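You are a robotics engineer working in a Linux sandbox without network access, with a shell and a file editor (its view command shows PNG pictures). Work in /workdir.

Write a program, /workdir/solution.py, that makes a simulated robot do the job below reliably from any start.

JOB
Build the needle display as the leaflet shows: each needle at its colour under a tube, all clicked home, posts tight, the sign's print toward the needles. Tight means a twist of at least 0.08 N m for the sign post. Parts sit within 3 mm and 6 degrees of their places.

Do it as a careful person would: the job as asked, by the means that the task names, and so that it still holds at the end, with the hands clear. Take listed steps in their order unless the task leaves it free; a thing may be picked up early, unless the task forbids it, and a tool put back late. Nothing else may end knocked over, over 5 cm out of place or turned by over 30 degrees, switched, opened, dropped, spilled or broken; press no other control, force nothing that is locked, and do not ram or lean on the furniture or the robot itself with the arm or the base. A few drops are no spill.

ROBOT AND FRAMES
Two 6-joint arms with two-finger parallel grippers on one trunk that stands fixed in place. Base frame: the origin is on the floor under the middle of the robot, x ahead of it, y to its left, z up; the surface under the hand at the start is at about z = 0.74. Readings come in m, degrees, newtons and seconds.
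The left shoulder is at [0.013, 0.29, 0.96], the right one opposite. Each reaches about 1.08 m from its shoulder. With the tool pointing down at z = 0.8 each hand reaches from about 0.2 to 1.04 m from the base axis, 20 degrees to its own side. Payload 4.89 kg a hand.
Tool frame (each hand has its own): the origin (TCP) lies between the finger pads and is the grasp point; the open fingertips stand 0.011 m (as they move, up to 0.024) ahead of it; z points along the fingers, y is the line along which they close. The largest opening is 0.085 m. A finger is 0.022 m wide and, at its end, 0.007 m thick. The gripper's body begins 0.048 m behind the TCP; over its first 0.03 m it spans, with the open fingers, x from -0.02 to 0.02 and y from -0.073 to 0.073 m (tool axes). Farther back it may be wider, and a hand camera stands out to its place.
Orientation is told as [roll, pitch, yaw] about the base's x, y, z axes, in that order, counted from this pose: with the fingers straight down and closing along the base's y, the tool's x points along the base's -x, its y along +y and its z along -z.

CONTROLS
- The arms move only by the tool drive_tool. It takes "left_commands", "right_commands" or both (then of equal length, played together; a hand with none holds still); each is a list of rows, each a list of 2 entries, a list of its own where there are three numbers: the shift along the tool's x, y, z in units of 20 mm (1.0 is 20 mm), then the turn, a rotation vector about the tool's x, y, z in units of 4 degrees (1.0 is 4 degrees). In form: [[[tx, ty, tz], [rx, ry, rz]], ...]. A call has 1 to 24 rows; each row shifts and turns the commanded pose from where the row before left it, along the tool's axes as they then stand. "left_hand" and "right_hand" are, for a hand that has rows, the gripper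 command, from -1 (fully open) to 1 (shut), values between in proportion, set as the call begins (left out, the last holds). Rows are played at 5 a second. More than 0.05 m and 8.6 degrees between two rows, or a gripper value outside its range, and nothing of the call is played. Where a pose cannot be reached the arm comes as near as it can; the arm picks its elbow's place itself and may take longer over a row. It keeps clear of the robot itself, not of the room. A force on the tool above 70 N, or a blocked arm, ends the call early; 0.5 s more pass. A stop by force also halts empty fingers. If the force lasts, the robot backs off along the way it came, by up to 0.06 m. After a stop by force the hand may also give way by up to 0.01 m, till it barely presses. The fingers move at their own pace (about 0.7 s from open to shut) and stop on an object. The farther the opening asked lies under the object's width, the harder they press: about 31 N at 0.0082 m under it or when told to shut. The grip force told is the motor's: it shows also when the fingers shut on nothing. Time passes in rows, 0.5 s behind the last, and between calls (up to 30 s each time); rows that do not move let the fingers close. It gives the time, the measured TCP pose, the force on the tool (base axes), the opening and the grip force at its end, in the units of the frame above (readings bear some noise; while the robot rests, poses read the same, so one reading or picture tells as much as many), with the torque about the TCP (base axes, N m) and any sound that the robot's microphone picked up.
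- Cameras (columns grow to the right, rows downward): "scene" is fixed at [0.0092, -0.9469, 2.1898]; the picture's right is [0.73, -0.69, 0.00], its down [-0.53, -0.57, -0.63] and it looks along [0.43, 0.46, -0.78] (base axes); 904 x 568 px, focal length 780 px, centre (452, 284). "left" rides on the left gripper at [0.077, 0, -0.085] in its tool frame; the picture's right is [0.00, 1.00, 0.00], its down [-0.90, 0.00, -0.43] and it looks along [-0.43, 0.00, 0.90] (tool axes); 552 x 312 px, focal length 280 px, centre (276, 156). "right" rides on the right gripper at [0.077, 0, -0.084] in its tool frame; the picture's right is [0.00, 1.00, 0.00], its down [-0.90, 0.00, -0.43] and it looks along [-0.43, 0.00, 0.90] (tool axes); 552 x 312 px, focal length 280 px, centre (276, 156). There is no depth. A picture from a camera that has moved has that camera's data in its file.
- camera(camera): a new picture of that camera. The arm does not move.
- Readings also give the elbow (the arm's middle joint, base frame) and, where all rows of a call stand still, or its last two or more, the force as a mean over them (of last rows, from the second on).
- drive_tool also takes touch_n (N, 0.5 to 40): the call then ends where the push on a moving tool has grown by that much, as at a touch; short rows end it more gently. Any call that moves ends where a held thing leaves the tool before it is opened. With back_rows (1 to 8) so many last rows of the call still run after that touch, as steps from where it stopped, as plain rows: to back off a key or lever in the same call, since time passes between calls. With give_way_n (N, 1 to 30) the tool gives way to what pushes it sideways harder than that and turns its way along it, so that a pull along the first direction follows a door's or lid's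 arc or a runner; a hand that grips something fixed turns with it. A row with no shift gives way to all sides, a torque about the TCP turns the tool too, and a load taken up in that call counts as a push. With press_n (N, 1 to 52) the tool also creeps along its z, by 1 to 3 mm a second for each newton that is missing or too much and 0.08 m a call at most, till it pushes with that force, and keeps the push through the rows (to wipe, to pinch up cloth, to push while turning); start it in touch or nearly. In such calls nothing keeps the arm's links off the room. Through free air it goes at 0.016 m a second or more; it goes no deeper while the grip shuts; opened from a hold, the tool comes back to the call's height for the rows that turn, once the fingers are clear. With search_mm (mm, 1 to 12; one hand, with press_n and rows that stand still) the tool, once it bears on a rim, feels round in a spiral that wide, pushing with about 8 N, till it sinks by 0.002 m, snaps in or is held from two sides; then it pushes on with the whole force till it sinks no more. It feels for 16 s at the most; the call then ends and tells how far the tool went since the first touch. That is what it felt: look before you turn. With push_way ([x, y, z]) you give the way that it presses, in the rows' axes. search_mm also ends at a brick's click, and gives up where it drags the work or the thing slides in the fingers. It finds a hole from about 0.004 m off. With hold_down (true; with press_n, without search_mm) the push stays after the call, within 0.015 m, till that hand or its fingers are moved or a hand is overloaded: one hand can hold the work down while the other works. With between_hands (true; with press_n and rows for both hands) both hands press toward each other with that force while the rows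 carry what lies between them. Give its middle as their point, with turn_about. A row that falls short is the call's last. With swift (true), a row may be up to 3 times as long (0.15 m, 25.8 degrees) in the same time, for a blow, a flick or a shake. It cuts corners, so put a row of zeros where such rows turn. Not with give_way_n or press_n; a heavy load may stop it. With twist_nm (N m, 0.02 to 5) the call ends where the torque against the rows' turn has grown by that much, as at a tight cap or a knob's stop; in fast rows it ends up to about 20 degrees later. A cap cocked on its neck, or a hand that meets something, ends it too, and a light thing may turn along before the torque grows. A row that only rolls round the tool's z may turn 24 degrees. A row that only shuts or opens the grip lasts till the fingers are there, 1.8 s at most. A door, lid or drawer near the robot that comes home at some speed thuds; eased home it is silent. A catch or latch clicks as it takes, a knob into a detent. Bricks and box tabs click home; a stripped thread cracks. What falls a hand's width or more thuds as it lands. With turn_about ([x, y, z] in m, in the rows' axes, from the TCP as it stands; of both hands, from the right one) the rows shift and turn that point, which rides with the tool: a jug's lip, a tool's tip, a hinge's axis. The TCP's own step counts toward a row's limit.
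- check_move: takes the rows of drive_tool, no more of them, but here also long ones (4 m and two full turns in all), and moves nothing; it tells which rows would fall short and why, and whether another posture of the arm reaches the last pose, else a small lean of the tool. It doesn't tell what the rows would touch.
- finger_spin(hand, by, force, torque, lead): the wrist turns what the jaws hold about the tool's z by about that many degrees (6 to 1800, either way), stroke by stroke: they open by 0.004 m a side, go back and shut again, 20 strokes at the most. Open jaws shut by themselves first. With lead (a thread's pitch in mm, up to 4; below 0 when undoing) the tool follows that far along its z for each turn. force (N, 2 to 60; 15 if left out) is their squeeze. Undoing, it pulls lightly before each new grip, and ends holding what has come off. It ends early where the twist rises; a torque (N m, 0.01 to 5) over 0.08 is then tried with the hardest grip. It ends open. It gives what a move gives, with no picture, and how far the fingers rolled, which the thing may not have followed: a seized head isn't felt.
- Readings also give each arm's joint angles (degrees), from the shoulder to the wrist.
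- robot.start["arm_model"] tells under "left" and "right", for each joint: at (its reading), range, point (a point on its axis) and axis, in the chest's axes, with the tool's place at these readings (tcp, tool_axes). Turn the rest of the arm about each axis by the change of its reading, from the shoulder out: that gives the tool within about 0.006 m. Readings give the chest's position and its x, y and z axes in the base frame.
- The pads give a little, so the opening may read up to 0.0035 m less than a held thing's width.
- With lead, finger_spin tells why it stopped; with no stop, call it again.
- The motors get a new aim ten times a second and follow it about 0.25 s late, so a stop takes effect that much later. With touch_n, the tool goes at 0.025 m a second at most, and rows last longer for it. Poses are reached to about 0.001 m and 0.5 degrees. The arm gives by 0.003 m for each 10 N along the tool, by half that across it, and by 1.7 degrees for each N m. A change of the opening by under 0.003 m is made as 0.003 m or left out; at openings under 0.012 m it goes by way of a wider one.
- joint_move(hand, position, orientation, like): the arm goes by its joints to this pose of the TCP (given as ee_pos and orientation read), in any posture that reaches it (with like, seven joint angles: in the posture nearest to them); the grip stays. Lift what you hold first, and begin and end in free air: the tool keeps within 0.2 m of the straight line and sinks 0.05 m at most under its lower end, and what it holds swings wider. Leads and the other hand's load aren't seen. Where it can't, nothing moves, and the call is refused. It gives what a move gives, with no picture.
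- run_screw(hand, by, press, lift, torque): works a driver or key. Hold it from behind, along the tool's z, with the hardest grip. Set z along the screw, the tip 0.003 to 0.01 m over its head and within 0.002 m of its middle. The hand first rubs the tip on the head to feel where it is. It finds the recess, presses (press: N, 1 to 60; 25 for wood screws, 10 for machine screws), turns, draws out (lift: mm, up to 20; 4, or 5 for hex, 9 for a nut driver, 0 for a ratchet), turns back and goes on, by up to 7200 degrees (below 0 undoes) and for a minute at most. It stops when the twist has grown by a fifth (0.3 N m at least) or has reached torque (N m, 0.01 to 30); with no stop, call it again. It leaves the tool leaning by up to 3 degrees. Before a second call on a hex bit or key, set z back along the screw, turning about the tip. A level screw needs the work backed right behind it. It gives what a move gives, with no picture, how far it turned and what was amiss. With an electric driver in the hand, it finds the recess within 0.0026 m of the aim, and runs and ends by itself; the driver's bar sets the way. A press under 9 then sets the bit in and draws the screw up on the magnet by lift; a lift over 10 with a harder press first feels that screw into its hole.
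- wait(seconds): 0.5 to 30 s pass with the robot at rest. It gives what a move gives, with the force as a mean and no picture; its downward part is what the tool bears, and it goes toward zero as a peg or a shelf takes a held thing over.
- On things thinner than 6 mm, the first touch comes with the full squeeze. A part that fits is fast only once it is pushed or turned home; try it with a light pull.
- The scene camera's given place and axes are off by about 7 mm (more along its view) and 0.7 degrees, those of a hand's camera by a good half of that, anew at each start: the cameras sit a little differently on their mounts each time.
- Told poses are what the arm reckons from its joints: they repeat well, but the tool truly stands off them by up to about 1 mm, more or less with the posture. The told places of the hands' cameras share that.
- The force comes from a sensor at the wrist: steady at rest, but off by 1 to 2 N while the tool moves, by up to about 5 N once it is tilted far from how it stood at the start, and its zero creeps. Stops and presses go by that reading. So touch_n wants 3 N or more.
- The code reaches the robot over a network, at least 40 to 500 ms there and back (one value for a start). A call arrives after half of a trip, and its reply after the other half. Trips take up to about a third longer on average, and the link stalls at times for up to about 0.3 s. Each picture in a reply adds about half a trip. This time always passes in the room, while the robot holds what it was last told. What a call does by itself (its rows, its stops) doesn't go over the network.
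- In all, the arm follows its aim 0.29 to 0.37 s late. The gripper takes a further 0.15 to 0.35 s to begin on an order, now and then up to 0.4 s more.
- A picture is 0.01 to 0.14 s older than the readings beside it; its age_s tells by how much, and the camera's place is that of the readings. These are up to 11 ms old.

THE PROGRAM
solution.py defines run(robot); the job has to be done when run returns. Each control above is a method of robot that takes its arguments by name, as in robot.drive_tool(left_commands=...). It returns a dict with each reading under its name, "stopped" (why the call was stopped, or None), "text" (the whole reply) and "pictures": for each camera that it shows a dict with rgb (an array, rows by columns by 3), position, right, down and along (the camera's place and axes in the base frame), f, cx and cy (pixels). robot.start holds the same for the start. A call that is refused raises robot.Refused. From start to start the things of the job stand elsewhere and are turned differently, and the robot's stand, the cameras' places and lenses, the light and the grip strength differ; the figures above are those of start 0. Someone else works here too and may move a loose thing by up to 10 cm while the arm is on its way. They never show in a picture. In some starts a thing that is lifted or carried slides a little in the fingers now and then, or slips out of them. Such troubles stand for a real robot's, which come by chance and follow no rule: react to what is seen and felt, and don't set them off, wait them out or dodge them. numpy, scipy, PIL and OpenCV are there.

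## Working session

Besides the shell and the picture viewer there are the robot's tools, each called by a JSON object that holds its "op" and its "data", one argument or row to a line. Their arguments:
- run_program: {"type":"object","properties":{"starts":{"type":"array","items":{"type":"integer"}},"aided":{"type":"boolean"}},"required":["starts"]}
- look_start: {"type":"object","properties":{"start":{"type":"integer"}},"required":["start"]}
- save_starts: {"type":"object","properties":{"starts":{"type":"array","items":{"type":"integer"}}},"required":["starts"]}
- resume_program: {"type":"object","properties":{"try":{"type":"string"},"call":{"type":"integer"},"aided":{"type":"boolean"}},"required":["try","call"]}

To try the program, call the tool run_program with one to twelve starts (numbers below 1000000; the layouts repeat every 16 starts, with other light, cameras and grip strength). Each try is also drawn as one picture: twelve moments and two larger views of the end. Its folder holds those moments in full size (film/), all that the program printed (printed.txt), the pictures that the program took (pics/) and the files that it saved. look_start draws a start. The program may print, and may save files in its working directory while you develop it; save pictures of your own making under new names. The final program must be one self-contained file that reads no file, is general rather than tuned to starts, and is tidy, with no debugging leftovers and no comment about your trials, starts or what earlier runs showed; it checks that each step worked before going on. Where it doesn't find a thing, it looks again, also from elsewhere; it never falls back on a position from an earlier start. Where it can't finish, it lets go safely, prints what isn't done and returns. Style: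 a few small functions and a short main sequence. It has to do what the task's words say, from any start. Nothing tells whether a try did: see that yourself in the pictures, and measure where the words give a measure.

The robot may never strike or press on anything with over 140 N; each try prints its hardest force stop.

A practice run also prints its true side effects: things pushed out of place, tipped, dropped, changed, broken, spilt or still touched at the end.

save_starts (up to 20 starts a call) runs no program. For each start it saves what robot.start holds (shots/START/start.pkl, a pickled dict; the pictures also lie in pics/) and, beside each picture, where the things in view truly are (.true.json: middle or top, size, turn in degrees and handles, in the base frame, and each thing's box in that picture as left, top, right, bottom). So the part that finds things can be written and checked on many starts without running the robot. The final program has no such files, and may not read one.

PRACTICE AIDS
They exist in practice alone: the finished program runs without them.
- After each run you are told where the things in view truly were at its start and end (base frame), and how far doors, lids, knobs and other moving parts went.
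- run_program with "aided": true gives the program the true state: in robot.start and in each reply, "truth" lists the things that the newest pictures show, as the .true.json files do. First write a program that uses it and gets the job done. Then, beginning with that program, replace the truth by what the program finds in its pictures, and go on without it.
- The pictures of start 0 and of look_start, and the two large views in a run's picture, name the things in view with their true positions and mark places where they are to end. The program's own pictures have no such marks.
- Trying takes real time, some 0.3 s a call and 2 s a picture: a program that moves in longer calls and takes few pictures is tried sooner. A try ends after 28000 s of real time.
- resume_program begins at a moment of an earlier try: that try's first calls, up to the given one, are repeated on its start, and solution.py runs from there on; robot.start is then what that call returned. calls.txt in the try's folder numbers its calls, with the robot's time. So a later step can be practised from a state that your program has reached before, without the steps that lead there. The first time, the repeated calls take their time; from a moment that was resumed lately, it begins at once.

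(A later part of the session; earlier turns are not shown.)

View /workdir/view/scenes0.png

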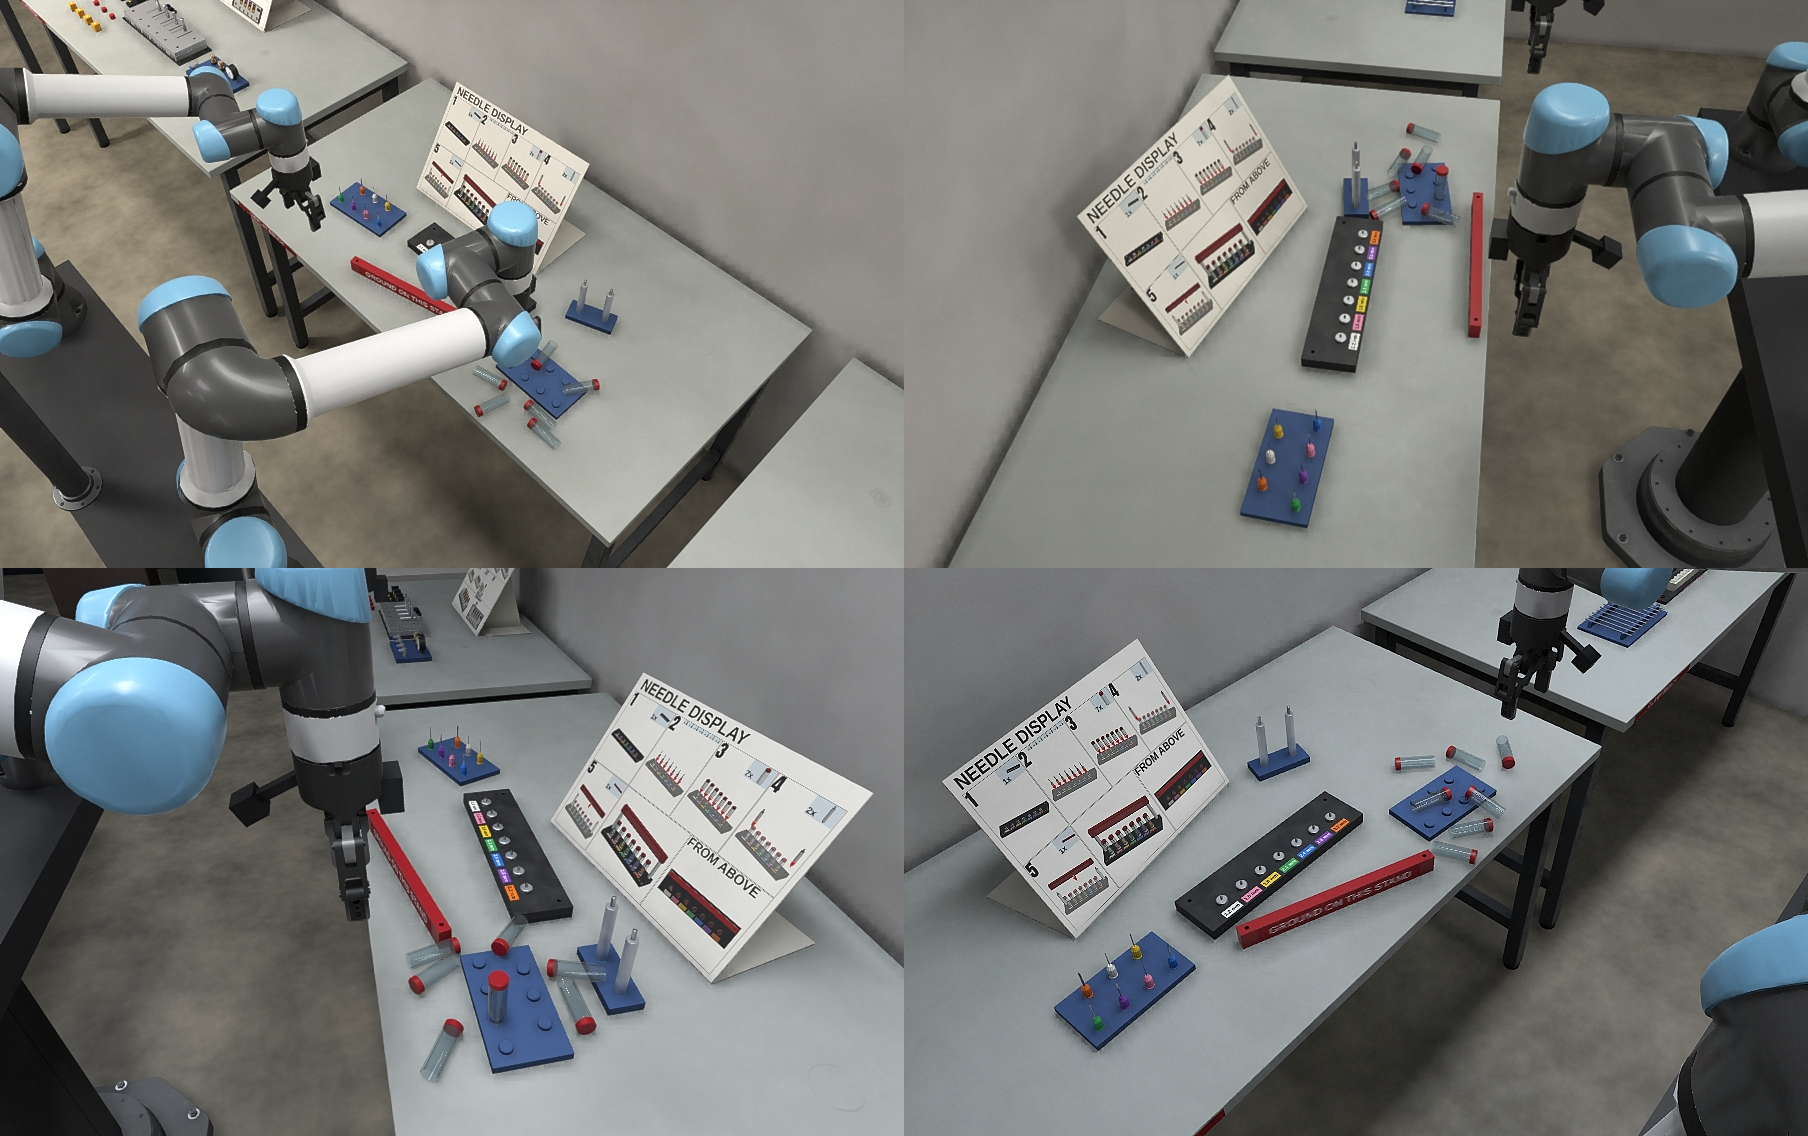

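View /workdir/view/scenes1.png

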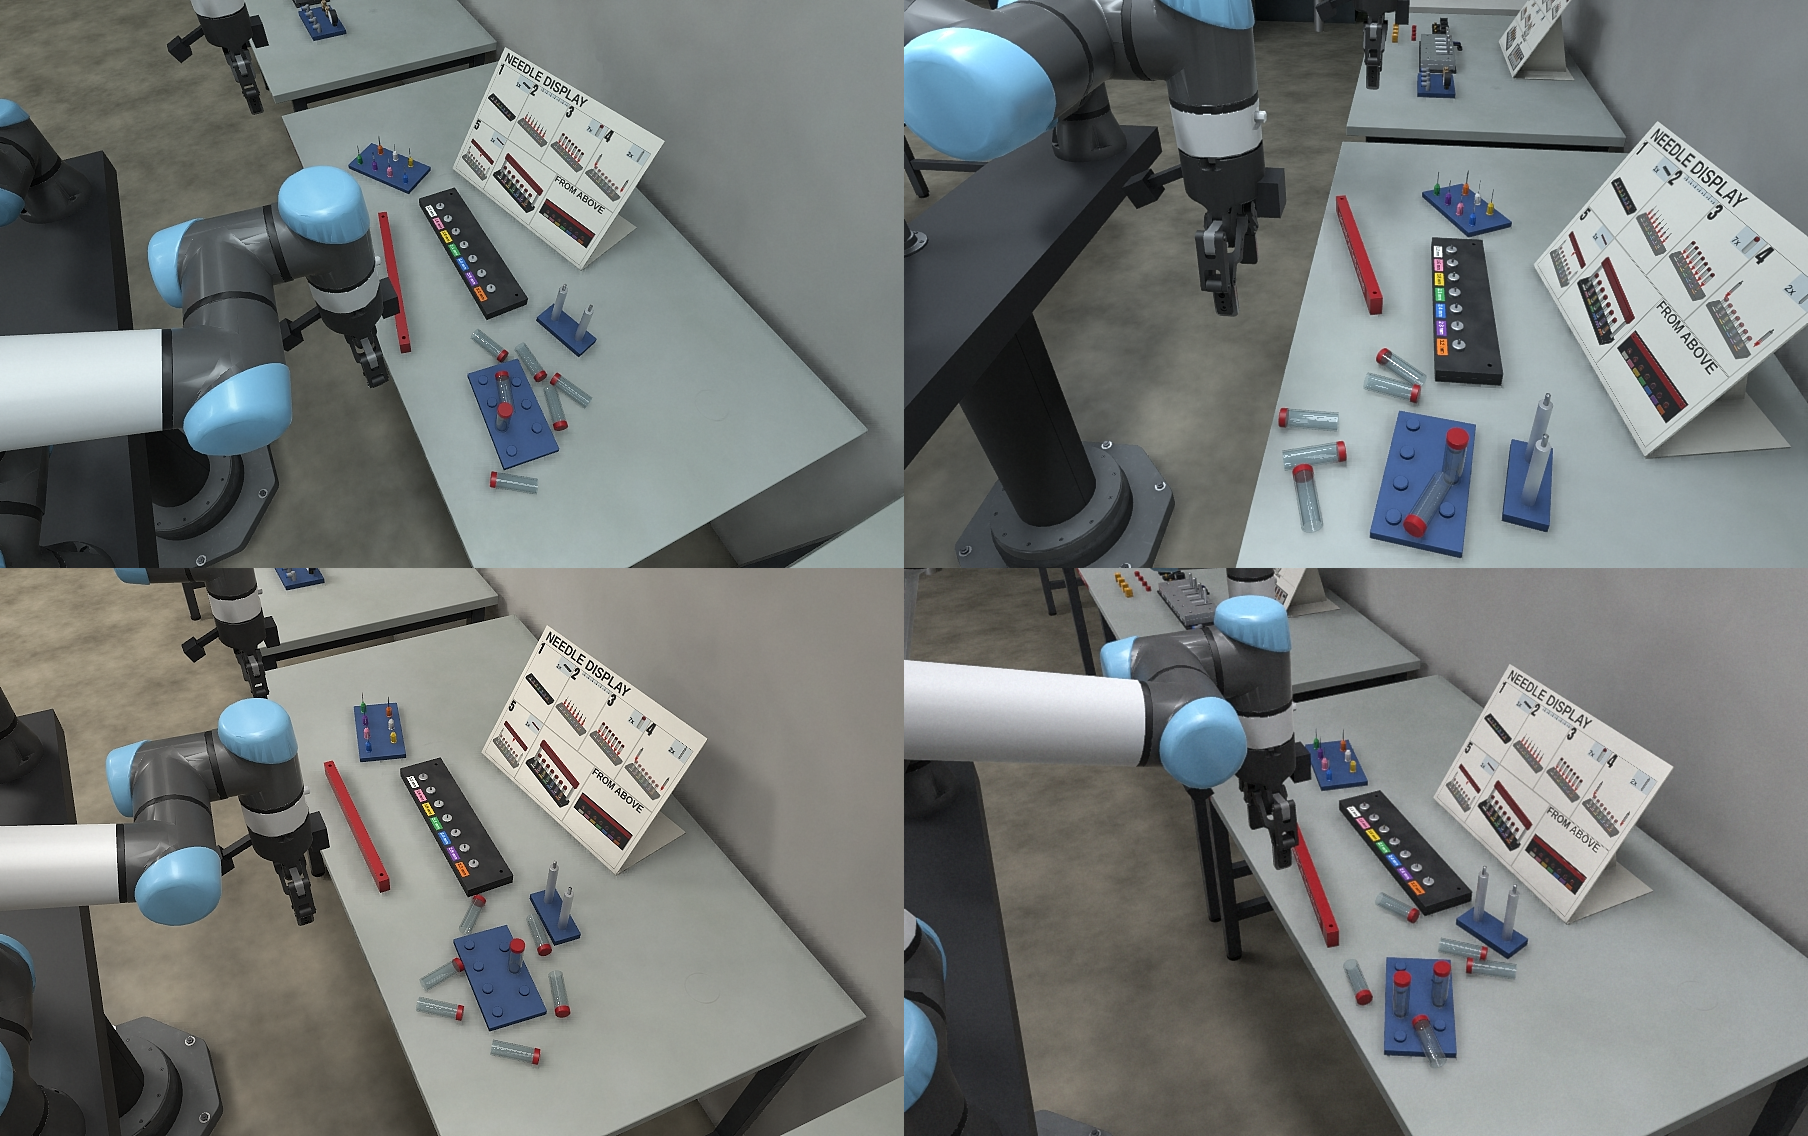

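View /workdir/view/scenes2.png

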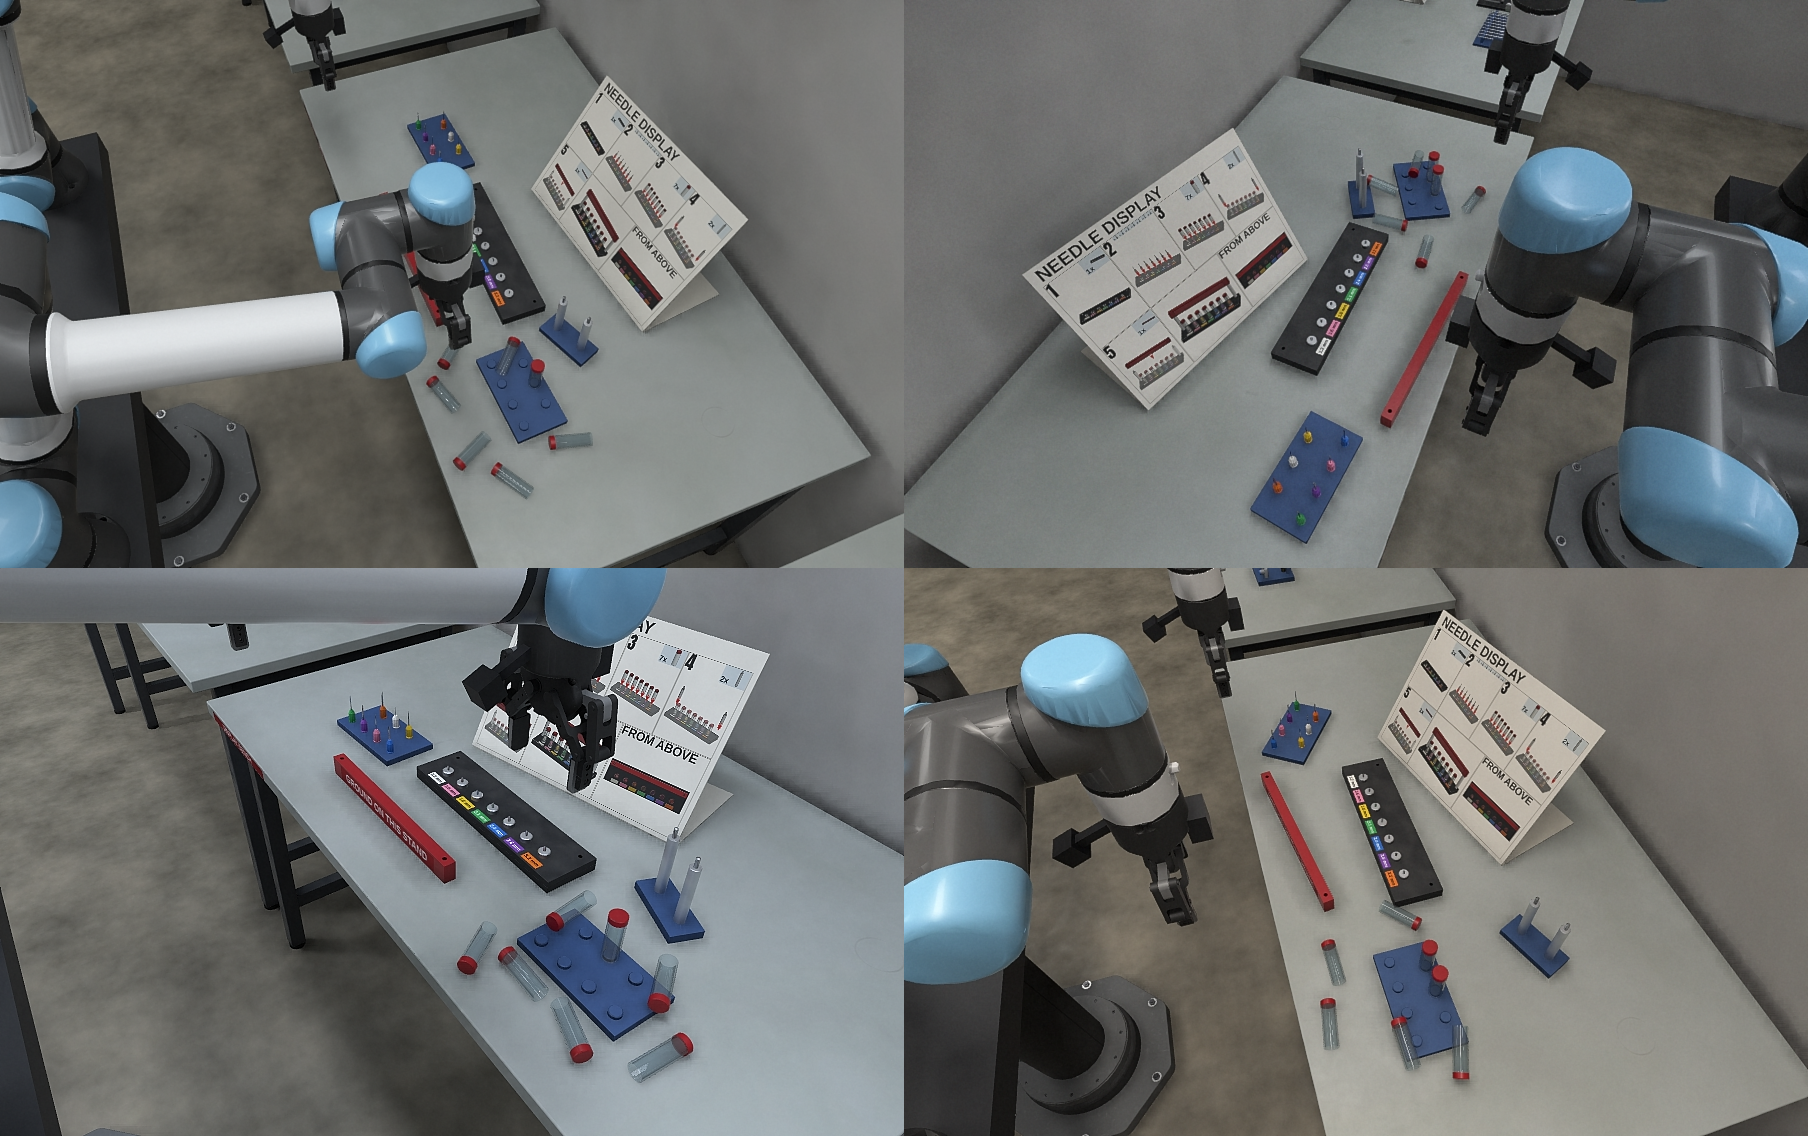

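View /workdir/view/scenes3.png

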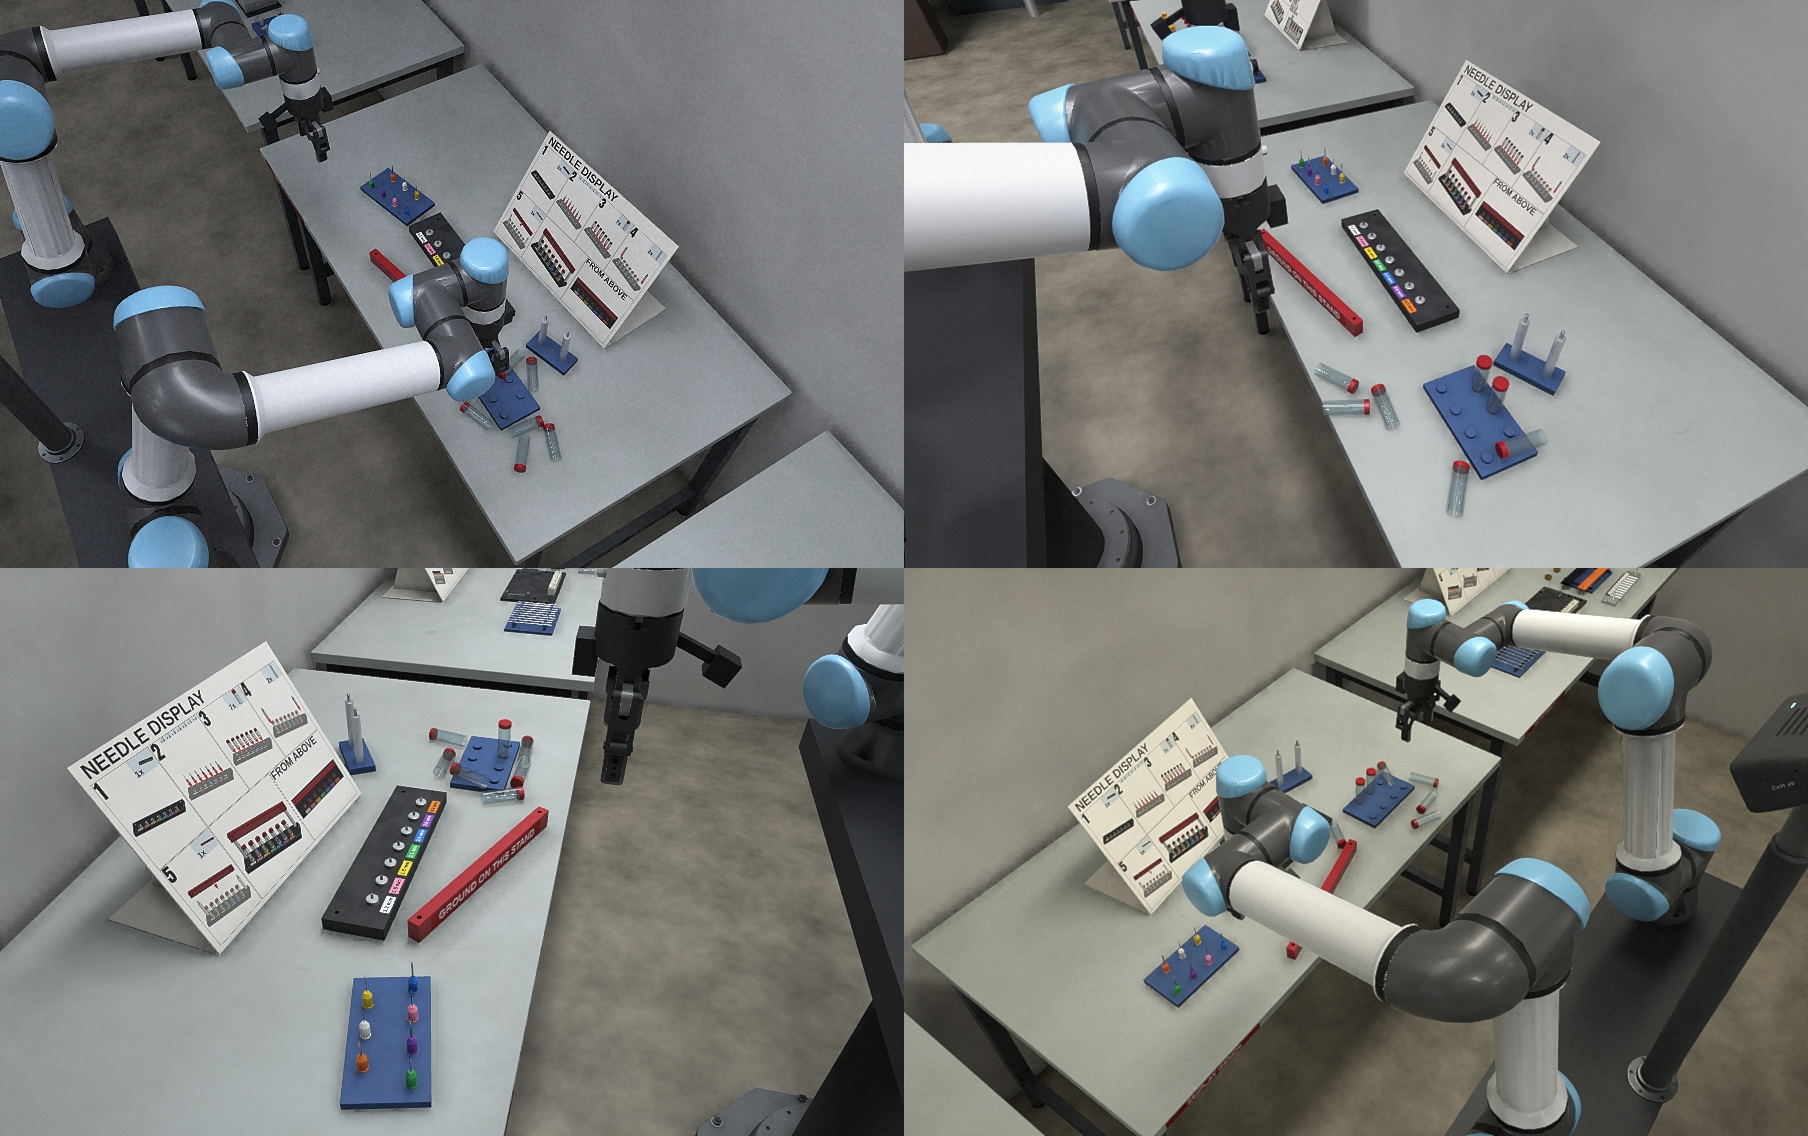

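```bash
cd /workdir; python3 -c "
import json,pickle
for s in range(16):
    T={}
    st=pickle.load(open(f'shots/{s}/start.pkl','rb'))
    d=json.load(open(f'shots/{s}/pics/000_scene.true.json'))
    print('---',s, st['left_ee_pos'], st['left_orientation'], st['right_ee_pos'], st['right_orientation'], st['chest position'], [st['pictures'][c]['f'] for c in ('scene','left','right')])
    for t in d['things']:
        if 'needle' in t['name'] and 'green' not in t['name']: continue
        print('  ',t['name'],t['centre'],t['yaw'],t['tilt'], t['size'] if s==1 else '')
"
```

```text
--- 0 [0.5511, 0.101, 1.0155] [0.0, 0.0, 0.0] [0.6247, -0.4141, 1.051] [0.1, 0.0, -0.1] [0.0002, -0.0001, 0.96] [780.3, 280.5, 280.5]
   header sign [0.705, -0.053, 0.757] -76.0 0 
   green sample needle [0.776, 0.304, 0.779] -83.0 0 
   cover tube [0.677, -0.341, 0.752] -166.0 90 
   cover tube [0.634, -0.391, 0.752] -15.0 90 
   cover tube [0.689, -0.477, 0.752] 179.0 90 
   cover tube [0.663, -0.512, 0.752] 179.0 90 
   cover tube [0.782, -0.288, 0.752] 46.0 90 
   cover tube [0.799, -0.387, 0.764] 99.0 90 
   cover tube [0.796, -0.495, 0.764] -120.0 91 
   sign post [0.954, -0.354, 0.805] -69.0 0 
--- 1 [0.5781, 0.3068, 1.0609] [-0.1, 0.0, -0.1] [0.5648, -0.2763, 1.0599] [0.0, 0.0, 0.0] [0.0, -0.0001, 0.9601] [780.3, 280.5, 280.5]
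   header sign [0.62, -0.054, 0.757] 92.0 0 [0.344, 0.02, 0.034]
   green sample needle [0.85, 0.479, 0.779] -92.0 0 [0.013, 0.013, 0.054]
   cover tube [0.695, -0.157, 0.764] -112.0 90 [0.025, 0.025, 0.075]
   cover tube [0.702, -0.222, 0.789] -80.0 0 [0.025, 0.025, 0.075]
   cover tube [0.748, -0.322, 0.764] 170.0 89 [0.025, 0.025, 0.075]
   cover tube [0.754, -0.429, 0.752] 158.0 90 [0.025, 0.025, 0.075]
   cover tube [0.799, -0.167, 0.759] 128.0 101 [0.025, 0.025, 0.075]
   cover tube [0.816, -0.218, 0.759] 143.0 101 [0.025, 0.025, 0.075]
   cover tube [0.793, -0.305, 0.764] 164.0 90 [0.025, 0.025, 0.075]
   sign post [0.864, -0.171, 0.805] -80.0 0 [0.016, 0.016, 0.12]
--- 2 [0.6884, 0.3232, 1.018] [-0.1, 0.0, 0.1] [0.6314, -0.2647, 0.9838] [0.0, 0.0, 0.0] [0.0001, 0.0001, 0.9601] [586.7, 280.5, 280.5]
   header sign [0.708, 0.022, 0.757] -78.0 0 
   green sample needle [0.827, 0.445, 0.779] -70.0 0 
   cover tube [0.724, -0.164, 0.752] 103.0 90 
   cover tube [0.721, -0.2, 0.752] -61.0 90 
   cover tube [0.782, -0.288, 0.789] -90.0 0 
   cover tube [0.708, -0.319, 0.752] -34.0 90 
   cover tube [0.836, -0.16, 0.762] -14.0 83 
   cover tube [0.904, -0.242, 0.761] 158.0 104 
   cover tube [0.887, -0.289, 0.752] 0.0 90 
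   sign post [0.95, -0.22, 0.805] -90.0 0 
--- 3 [0.4037, 0.587, 1.0092] [0.0, 0.0, 0.0] [0.6059, -0.3737, 1.0171] [-0.2, -0.1, 0.0] [-0.0001, -0.0001, 0.96] [780.3, 280.5, 280.5]
   header sign [0.707, -0.057, 0.757] -110.0 0 
   green sample needle [0.803, 0.337, 0.779] -89.0 0 
   cover tube [0.63, -0.262, 0.752] 112.0 90 
   cover tube [0.643, -0.327, 0.752] 147.0 90 
   cover tube [0.658, -0.391, 0.761] 109.0 76 
   cover tube [0.717, -0.545, 0.752] -136.0 90 
   cover tube [0.733, -0.33, 0.764] -18.0 90 
   cover tube [0.829, -0.406, 0.752] 137.0 90 
   cover tube [0.763, -0.479, 0.752] -86.0 90 
   sign post [1.041, -0.214, 0.805] -107.0 0 
--- 4 [0.5255, 0.1959, 1.0703] [0.1, 0.0, 0.0] [0.545, -0.3341, 0.9916] [-0.1, 0.1, 0.0] [-0.0, -0.0001, 0.9601] [515.0, 280.5, 280.5]
   header sign [0.67, -0.058, 0.757] -103.0 0 
   green sample needle [0.723, 0.312, 0.779] -55.0 0 
   cover tube [0.779, -0.283, 0.752] 112.0 90 
   cover tube [0.757, -0.385, 0.764] -18.0 90 
   cover tube [0.726, -0.432, 0.789] -96.0 0 
   cover tube [0.7, -0.523, 0.752] -33.0 90 
   cover tube [0.833, -0.346, 0.752] 3.0 90 
   cover tube [0.828, -0.442, 0.752] -16.0 90 
   cover tube [0.871, -0.425, 0.752] 25.0 90 
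   sign post [0.924, -0.282, 0.805] -73.0 0 
--- 5 [0.6854, 0.2576, 1.0318] [0.0, 0.0, 0.0] [0.5771, -0.291, 0.9864] [0.0, 0.0, 0.0] [-0.0001, -0.0, 0.9602] [620.2, 280.5, 280.5]
   header sign [0.668, 0.134, 0.757] -75.0 0 
   green sample needle [0.817, 0.366, 0.779] -61.0 0 
   cover tube [0.744, -0.202, 0.752] 75.0 90 
   cover tube [0.64, -0.269, 0.752] -1.0 90 
   cover tube [0.655, -0.325, 0.752] 106.0 90 
   cover tube [0.654, -0.383, 0.752] -163.0 90 
   cover tube [0.755, -0.163, 0.752] 49.0 90 
   cover tube [0.818, -0.342, 0.789] -99.0 0 
   cover tube [0.79, -0.387, 0.764] -27.0 90 
   sign post [0.915, -0.307, 0.805] -102.0 0 
--- 6 [0.5479, 0.1187, 1.044] [0.0, -0.1, 0.0] [0.4933, -0.3301, 1.0384] [0.0, 0.0, 0.0] [0.0001, 0.0, 0.9599] [748.9, 280.5, 280.5]
   header sign [0.669, 0.02, 0.757] 90.0 0 
   green sample needle [0.798, 0.347, 0.779] -104.0 0 
   cover tube [0.792, -0.27, 0.752] -135.0 90 
   cover tube [0.694, -0.363, 0.752] -169.0 90 
   cover tube [0.666, -0.421, 0.752] 144.0 90 
   cover tube [0.745, -0.536, 0.752] -126.0 90 
   cover tube [0.881, -0.354, 0.752] 170.0 90 
   cover tube [0.81, -0.401, 0.789] -95.0 0 
   cover tube [0.857, -0.472, 0.752] -19.0 90 
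   sign post [0.931, -0.296, 0.805] -94.0 0 
--- 7 [0.6657, 0.1546, 1.0261] [0.0, 0.0, 0.0] [0.5203, -0.2964, 1.0371] [0.0, 0.0, 0.0] [0.0, 0.0, 0.96] [780.3, 280.5, 280.5]
   header sign [0.664, -0.056, 0.757] -99.0 0 
   green sample needle [0.851, 0.353, 0.779] -102.0 0 
   cover tube [0.766, -0.196, 0.752] 117.0 90 
   cover tube [0.634, -0.32, 0.752] 172.0 90 
   cover tube [0.664, -0.401, 0.789] -118.0 0 
   cover tube [0.671, -0.47, 0.764] -100.0 90 
   cover tube [0.814, -0.329, 0.752] 47.0 90 
   cover tube [0.724, -0.407, 0.789] -118.0 0 
   cover tube [0.831, -0.381, 0.752] -126.0 90 
   sign post [0.872, -0.278, 0.805] -73.0 0 
--- 8 [0.6708, 0.298, 1.0183] [-0.1, 0.1, -0.1] [0.6952, -0.3397, 1.043] [0.0, -0.1, 0.0] [0.0001, 0.0, 0.96] [697.4, 280.5, 280.5]
   header sign [0.735, -0.01, 0.757] 92.0 0 
   green sample needle [0.876, 0.348, 0.779] -87.0 0 
   cover tube [0.737, -0.248, 0.752] -49.0 90 
   cover tube [0.691, -0.328, 0.752] -72.0 90 
   cover tube [0.701, -0.447, 0.752] 26.0 90 
   cover tube [0.746, -0.521, 0.752] -58.0 90 
   cover tube [0.83, -0.302, 0.764] -42.0 90 
   cover tube [0.856, -0.367, 0.789] -87.0 0 
   cover tube [0.87, -0.492, 0.752] -105.0 90 
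   sign post [0.947, -0.275, 0.805] -68.0 0 
--- 9 [0.5362, 0.3074, 1.0741] [0.0, 0.0, 0.0] [0.6267, -0.1717, 1.0669] [0.0, 0.0, 0.0] [-0.0001, 0.0, 0.96] [536.6, 280.5, 280.5]
   header sign [0.642, 0.091, 0.757] 85.0 0 
   green sample needle [0.718, 0.455, 0.779] -95.0 0 
   cover tube [0.72, -0.119, 0.752] -84.0 90 
   cover tube [0.756, -0.293, 0.789] -60.0 0 
   cover tube [0.778, -0.332, 0.789] -60.0 0 
   cover tube [0.668, -0.307, 0.752] 79.0 90 
   cover tube [0.817, -0.168, 0.752] 4.0 90 
   cover tube [0.872, -0.261, 0.76] 108.0 78 
   cover tube [0.824, -0.357, 0.764] 8.0 90 
   sign post [0.89, -0.189, 0.805] -60.0 0 
--- 10 [0.5467, 0.1237, 1.049] [0.0, -0.1, 0.0] [0.7054, -0.3503, 1.0429] [-0.1, -0.2, 0.0] [-0.0001, -0.0, 0.96] [686.5, 280.5, 280.5]
   header sign [0.703, -0.005, 0.757] -90.0 0 
   green sample needle [0.792, 0.292, 0.779] -87.0 0 
   cover tube [0.658, -0.31, 0.752] 31.0 90 
   cover tube [0.68, -0.375, 0.752] 177.0 90 
   cover tube [0.675, -0.471, 0.752] 159.0 90 
   cover tube [0.733, -0.553, 0.752] 177.0 90 
   cover tube [0.793, -0.335, 0.764] -83.0 89 
   cover tube [0.788, -0.415, 0.789] -90.0 0 
   cover tube [0.804, -0.488, 0.764] 121.0 89 
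   sign post [0.931, -0.365, 0.805] -112.0 0 
--- 11 [0.6007, 0.1869, 1.0313] [0.0, 0.0, 0.0] [0.5003, -0.253, 1.0777] [0.0, 0.0, 0.0] [0.0001, -0.0001, 0.9601] [555.6, 280.5, 280.5]
   header sign [0.666, 0.026, 0.757] -82.0 0 
   green sample needle [0.757, 0.398, 0.779] -125.0 0 
   cover tube [0.806, -0.197, 0.752] 42.0 90 
   cover tube [0.669, -0.249, 0.752] -90.0 90 
   cover tube [0.636, -0.348, 0.752] -100.0 90 
   cover tube [0.738, -0.414, 0.764] -1.0 90 
   cover tube [0.814, -0.301, 0.789] -91.0 0 
   cover tube [0.813, -0.346, 0.789] -91.0 0 
   cover tube [0.813, -0.449, 0.761] -54.0 104 
   sign post [0.995, -0.288, 0.805] -68.0 0 
--- 12 [0.6182, 0.2286, 1.0917] [0.0, 0.0, 0.0] [0.6828, -0.356, 1.0156] [-0.2, -0.1, 0.0] [0.0001, 0.0001, 0.9601] [780.3, 280.5, 280.5]
   header sign [0.724, -0.023, 0.757] 103.0 0 
   green sample needle [0.788, 0.352, 0.779] -75.0 0 
   cover tube [0.732, -0.247, 0.789] -90.0 0 
   cover tube [0.681, -0.354, 0.752] -71.0 90 
   cover tube [0.757, -0.428, 0.752] -96.0 90 
   cover tube [0.718, -0.474, 0.752] 139.0 90 
   cover tube [0.807, -0.289, 0.764] -72.0 90 
   cover tube [0.84, -0.329, 0.752] -31.0 90 
   cover tube [0.785, -0.484, 0.752] 157.0 90 
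   sign post [0.9, -0.274, 0.805] -73.0 0 
--- 13 [0.6116, 0.3098, 1.0702] [0.0, 0.0, 0.1] [0.5162, -0.219, 1.0299] [0.0, -0.1, 0.0] [-0.0001, -0.0001, 0.9601] [543.7, 280.5, 280.5]
   header sign [0.665, 0.033, 0.757] -76.0 0 
   green sample needle [0.805, 0.434, 0.779] -85.0 0 
   cover tube [0.627, -0.214, 0.752] 125.0 90 
   cover tube [0.619, -0.274, 0.752] 71.0 90 
   cover tube [0.677, -0.298, 0.752] -97.0 90 
   cover tube [0.711, -0.464, 0.752] 140.0 90 
   cover tube [0.832, -0.331, 0.789] -91.0 0 
   cover tube [0.831, -0.376, 0.789] -91.0 0 
   cover tube [0.83, -0.448, 0.764] 82.0 89 
   sign post [0.924, -0.303, 0.805] -60.0 0 
--- 14 [0.5374, 0.1607, 1.0755] [0.0, -0.1, 0.0] [0.379, -0.6238, 0.9921] [0.1, 0.0, 0.0] [0.0001, -0.0001, 0.9599] [683.6, 280.5, 280.5]
   header sign [0.697, 0.004, 0.757] -113.0 0 
   green sample needle [0.701, 0.387, 0.779] -74.0 0 
   cover tube [0.709, -0.206, 0.752] 117.0 90 
   cover tube [0.689, -0.287, 0.752] -93.0 90 
   cover tube [0.732, -0.337, 0.789] -90.0 0 
   cover tube [0.694, -0.374, 0.752] 93.0 90 
   cover tube [0.776, -0.237, 0.764] 165.0 90 
   cover tube [0.836, -0.288, 0.752] 88.0 90 
   cover tube [0.854, -0.385, 0.752] 169.0 90 
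   sign post [0.994, -0.254, 0.805] -58.0 0 
--- 15 [0.6186, 0.2374, 1.0428] [0.0, -0.1, 0.0] [0.6744, -0.3775, 1.0063] [-0.1, 0.0, 0.1] [0.0, -0.0002, 0.9601] [780.3, 280.5, 280.5]
   header sign [0.673, -0.02, 0.757] 104.0 0 
   green sample needle [0.76, 0.351, 0.779] -91.0 0 
   cover tube [0.765, -0.196, 0.752] 55.0 90 
   cover tube [0.621, -0.366, 0.752] -115.0 90 
   cover tube [0.652, -0.422, 0.752] -87.0 90 
   cover tube [0.704, -0.487, 0.752] 15.0 90 
   cover tube [0.788, -0.32, 0.789] -90.0 0 
   cover tube [0.788, -0.365, 0.789] -90.0 0 
   cover tube [0.79, -0.439, 0.764] 54.0 90 
   sign post [0.992, -0.254, 0.805] -104.0 0 
```

```bash
cd /workdir; cat > lib0.py <<'EOF'
import numpy as np, pickle
from scipy.spatial.transform import Rotation as Rot
R0=np.diag([-1.,1.,-1.])
def rot_of(rpy): return Rot.from_euler('xyz',rpy,degrees=True).as_matrix()@R0
def rpy_of(R): return Rot.from_matrix(R@R0).as_euler('xyz',degrees=True)
class Arm:
    def __init__(s,robot,side):
        s.robot=robot; s.side=side; s.update(robot.start)
    def update(s,r):
        s.r=r; s.p=np.array(r[s.side+'_ee_pos']); s.R=rot_of(r[s.side+'_orientation'])
        return r
    def rows(s,p,R,step=0.04,turn=8.0,n=None):
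        p=np.array(p,float)
        rv=Rot.from_matrix(s.R.T@R).as_rotvec()
        if n is None: n=max(1,int(np.ceil(max(np.linalg.norm(p-s.p)/step,np.degrees(np.linalg.norm(rv))/turn))))
        out=[]
        for i in range(n):
            Ri=s.R@Rot.from_rotvec(rv*i/n).as_matrix()
            out.append([list(Ri.T@(p-s.p)/n/0.02),list(np.degrees(rv)/n/4)])
        return out
    def drive(s,rows,grip=None,**kw):
        a={s.side+'_commands':rows}
        if grip is not None: a[s.side+'_hand']=grip
        return s.update(s.robot.drive_tool(**a,**kw))
    def go(s,p,R=None,grip=None,step=0.04,turn=8.0,n=None,**kw):
        R=s.R if R is None else R
        rows=s.rows(p,R,step,turn,n)
        while rows:
            r=s.drive(rows[:24],grip,**kw); rows=rows[24:]
            if r['stopped']: break
        return r
    def snap(s,name=None):
        r=s.robot.camera(camera=s.side); pic=r['pictures'][s.side]
        if name: pickle.dump(pic,open(name+'.pkl','wb'))
        return pic
EOF
cat > body.py <<'EOF'
def run(robot):
    L=Arm(robot,'left'); Rr=Arm(robot,'right')
    def show(a,p,rpy,name):
        r=a.go(p,rot_of(rpy)); print(name,p,rpy,'->',r[a.side+'_ee_pos'],r[a.side+'_orientation'],r['stopped'],r['t'],list(r['pictures'].keys()) if 'pictures' in r else None); a.snap(name); return r
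    r=show(L,[0.80,0.25,0.95],[0,25,0],'rack_top'); print(r['text'])
    show(L,[0.78,0.25,0.84],[0,0,0],'rack_near')
    show(L,[0.70,0.25,0.80],[0,-30,0],'rack_side')
    show(L,[0.78,0.0,0.97],[0,-30,0],'leaf')
    show(L,[0.84,0.0,0.93],[0,-30,0],'leaf2')
    show(L,[0.84,-0.12,0.93],[0,-30,0],'leaf3')
    show(L,[0.84,-0.06,0.95],[0,25,0],'base_top')
    show(L,[0.84,0.04,0.82],[0,0,0],'base_near')
    show(L,[0.79,0.04,0.81],[0,-30,0],'base_side')
    show(L,[0.6,0.3,1.0],[0,0,0],'l_home')
    show(Rr,[0.78,-0.41,0.97],[0,25,0],'tubes_top')
    show(Rr,[0.78,-0.41,0.84],[0,0,0],'tubes_near')
    show(Rr,[0.93,-0.38,0.92],[0,0,0],'posts_near')
    show(Rr,[0.86,-0.38,0.86],[0,-30,0],'posts_side')
    r=robot.camera(camera='scene'); print(r['text'])
EOF
cat lib0.py body.py > solution.py
```

```text
(no output)
```

{"op": "run_program", "data": {
  "starts": [0],
  "aided": true
}}

```text
start 0: the program ran to its end; ended at 35 s after 29 calls; force stops 0; side effects: none; picture: runs/002_start0/film.png
truly, at the start (base frame, m): header sign middle [0.705, -0.053, 0.757], turned -76.0 degrees; white sample needle middle [0.84, 0.243, 0.779], turned -83.0 degrees; pink sample needle middle [0.787, 0.214, 0.779], turned -83.0 degrees; yellow sample needle middle [0.845, 0.198, 0.779], turned -83.0 degrees; green sample needle middle [0.776, 0.304, 0.779], turned -83.0 degrees; blue sample needle middle [0.792, 0.17, 0.779], turned -83.0 degrees; purple sample needle middle [0.781, 0.259, 0.779], turned -83.0 degrees; orange sample needle middle [0.835, 0.288, 0.779], turned -83.0 degrees; cover tube middle [0.677, -0.341, 0.752], turned -166.0 degrees; cover tube middle [0.634, -0.391, 0.752], turned -15.0 degrees; cover tube middle [0.689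, -0.477, 0.752], turned 179.0 degrees; cover tube middle [0.663, -0.512, 0.752], turned 179.0 degrees; cover tube middle [0.782, -0.288, 0.752], turned 46.0 degrees; cover tube middle [0.799, -0.387, 0.764], turned 99.0 degrees; cover tube middle [0.796, -0.495, 0.764], turned -120.0 degrees; sign post middle [0.954, -0.354, 0.805], turned -69.0 degrees
truly, at the end (base frame, m): header sign middle [0.705, -0.053, 0.757], turned -76.0 degrees; white sample needle middle [0.84, 0.243, 0.779], turned -83.0 degrees; pink sample needle middle [0.787, 0.214, 0.779], turned -83.0 degrees; yellow sample needle middle [0.845, 0.198, 0.779], turned -83.0 degrees; green sample needle middle [0.776, 0.304, 0.779], turned -83.0 degrees; blue sample needle middle [0.792, 0.17, 0.779], turned -83.0 degrees; purple sample needle middle [0.781, 0.259, 0.779], turned -83.0 degrees; orange sample needle middle [0.835, 0.288, 0.779], turned -83.0 degrees; cover tube middle [0.634, -0.391, 0.752], turned -15.0 degrees; cover tube middle [0.689, -0.477, 0.752], turned 179.0 degrees; cover tube middle [0.663, -0.512, 0.752], turned 179.0 degrees; cover tube middle [0.799, -0.387, 0.764], turned 99.0 degrees; cover tube middle [0.796, -0.495, 0.764], turned -120.0 degrees; sign post middle [0.954, -0.354, 0.805], turned -69.0 degrees; sign post middle [0.976, -0.41, 0.805], turned -69.0 degrees; post board middle [0.965, -0.382, 0.747], turned -69.0 degrees
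rack_top [0.8, 0.25, 0.95] [0, 25, 0] -> [0.7997, 0.2496, 0.9502] [0.0, 24.9, 0.0] None 2.6 []
t: 2.6
left_ee_pos: [0.7997, 0.2496, 0.9502]
left_orientation: [0.0, 24.9, 0.0]
left_wrist_force: [-0.1, -0.6, -0.2]
left_wrist_torque: [0.05, 0.05, -0.03]
left_finger_gap: 0.0853
left_grip_force: 0.0
left_joint angles: [2.4, 59.9, 0.0, 24.5, 59.4, 88.9, 2.2]
left_elbow: [0.4271, 0.3968, 1.1729]
right_ee_pos: [0.6246, -0.4141, 1.0511]
right_orientation: [0.1, 0.0, -0.1]
right_wrist_force: [0.6, -0.5, -0.1]
right_wrist_torque: [0.05, 0.07, 0.01]
right_finger_gap: 0.0853
right_grip_force: 0.0
right_joint angles: [-13.2, 9.0, 0.0, 93.8, 102.8, 89.9, -13.1]
right_elbow: [0.1261, -0.4279, 1.38]
left joints allow a turn about the tool's z of: [170.0, -170.0]
chest position: [0.0002, -0.0001, 0.96]
chest axes: [[1.0, 0.0, 0.0], [0.0, 1.0, 0.0001], [0.0, -0.0001, 1.0]]
rack_near [0.78, 0.25, 0.84] [0, 0, 0] -> [0.7797, 0.25, 0.8402] [-0.1, 0.3, 0.0] None 4.9 []
rack_side [0.7, 0.25, 0.8] [0, -30, 0] -> [0.7006, 0.2502, 0.799] [0.2, -30.1, -0.2] None 7.1 []
leaf [0.78, 0.0, 0.97] [0, -30, 0] -> [0.7794, 0.0007, 0.9701] [0.1, -30.2, 0.1] None 10.1 []
leaf2 [0.84, 0.0, 0.93] [0, -30, 0] -> [0.8398, -0.0007, 0.9304] [-0.4, -29.8, 0.2] None 12.0 []
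leaf3 [0.84, -0.12, 0.93] [0, -30, 0] -> [0.8399, -0.1197, 0.9295] [0.3, -30.0, 0.0] None 14.0 []
base_top [0.84, -0.06, 0.95] [0, 25, 0] -> [0.8406, -0.0976, 0.937] [0.0, -10.4, 0.0] None 16.0 []
base_near [0.84, 0.04, 0.82] [0, 0, 0] -> [0.8386, 0.04, 0.8212] [-0.2, 0.2, -0.1] None 18.6 []
base_side [0.79, 0.04, 0.81] [0, -30, 0] -> [0.7901, 0.0402, 0.8097] [0.2, -29.9, -0.3] None 20.8 []
l_home [0.6, 0.3, 1.0] [0, 0, 0] -> [0.5998, 0.2994, 0.9997] [0.0, -0.4, -0.1] None 24.2 []
tubes_top [0.78, -0.41, 0.97] [0, 25, 0] -> [0.78, -0.4093, 0.9704] [-0.1, 25.1, 0.0] None 26.6 []
tubes_near [0.78, -0.41, 0.84] [0, 0, 0] -> [0.7803, -0.4111, 0.8405] [0.1, -0.1, -0.2] None 28.9 []
posts_near [0.93, -0.38, 0.92] [0, 0, 0] -> [0.9296, -0.3791, 0.9195] [-0.1, 0.1, 0.3] None 31.3 []
posts_side [0.86, -0.38, 0.86] [0, -30, 0] -> [0.8606, -0.3798, 0.8599] [-0.1, -30.1, 0.0] None 33.5 []
taken
```

```bash
cd /workdir; ls runs runs/002_start0 runs/002_start0/pics; cat runs/002_start0/calls.txt | cut -c1-200 | head; cat > mont.py <<'EOF'
import sys,pickle,cv2,numpy as np
def load(f):
    if f.endswith('.pkl'): return pickle.load(open(f,'rb'))['rgb'][...,::-1].copy()
    return cv2.imread(f)
def mont(out,files,cols=2,scale=1.5):
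    ims=[cv2.resize(load(f),None,fx=scale,fy=scale,interpolation=cv2.INTER_CUBIC) for f in files]
    h=max(i.shape[0] for i in ims); w=max(i.shape[1] for i in ims)
    rows=(len(ims)+cols-1)//cols
    M=np.zeros((rows*h,cols*w,3),np.uint8)
    for k,(i,f) in enumerate(zip(ims,files)):
        cv2.putText(i,f.split('/')[-1][:-4],(4,14),0,0.5,(0,255,255),1)
        M[k//cols*h:k//cols*h+i.shape[0],k%cols*w:k%cols*w+i.shape[1]]=i
    cv2.imwrite(out,M)
if __name__=='__main__':
    mont(sys.argv[1],sys.argv[4:],int(sys.argv[2]),float(sys.argv[3]))
EOF
D=runs/002_start0; python3 mont.py view/a.png 2 1.7 $D/leaf.pkl $D/leaf2.pkl $D/leaf3.pkl $D/base_top.pkl $D/base_near.pkl $D/base_side.pkl;  python3 mont.py view/b.png 2 1.7 $D/rack_top.pkl $D/rack_near.pkl $D/rack_side.pkl $D/tubes_top.pkl $D/tubes_near.pkl $D/posts_near.pkl $D/posts_side.pkl
```

```text
runs:
002_start0

runs/002_start0:
base_near.pkl
base_side.pkl
base_top.pkl
calls.txt
film
film.png
l_home.pkl
leaf.pkl
leaf2.pkl
leaf3.pkl
pics
posts_near.pkl
posts_side.pkl
printed.txt
rack_near.pkl
rack_side.pkl
rack_top.pkl
solution.py
tubes_near.pkl
tubes_top.pkl

runs/002_start0/pics:
000_left.json
000_left.png
000_right.json
000_right.png
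000_scene.json
000_scene.png
002_left.json
002_left.png
004_left.json
004_left.png
007_left.json
007_left.png
009_left.json
009_left.png
012_left.json
012_left.png
014_left.json
014_left.png
017_left.json
017_left.png
019_left.json
019_left.png
021_left.json
021_left.png
024_left.json
024_left.png
027_right.json
027_right.png
029_right.json
029_right.png
031_right.json
031_right.png
034_right.json
034_right.png
035_scene.json
035_scene.png
1 2.6 s drive_tool
2 3.0 s camera
3 4.9 s drive_tool
4 5.2 s camera
5 7.1 s drive_tool
6 7.4 s camera
7 10.1 s drive_tool
8 10.4 s camera
9 12.0 s drive_tool
10 12.3 s camera
```

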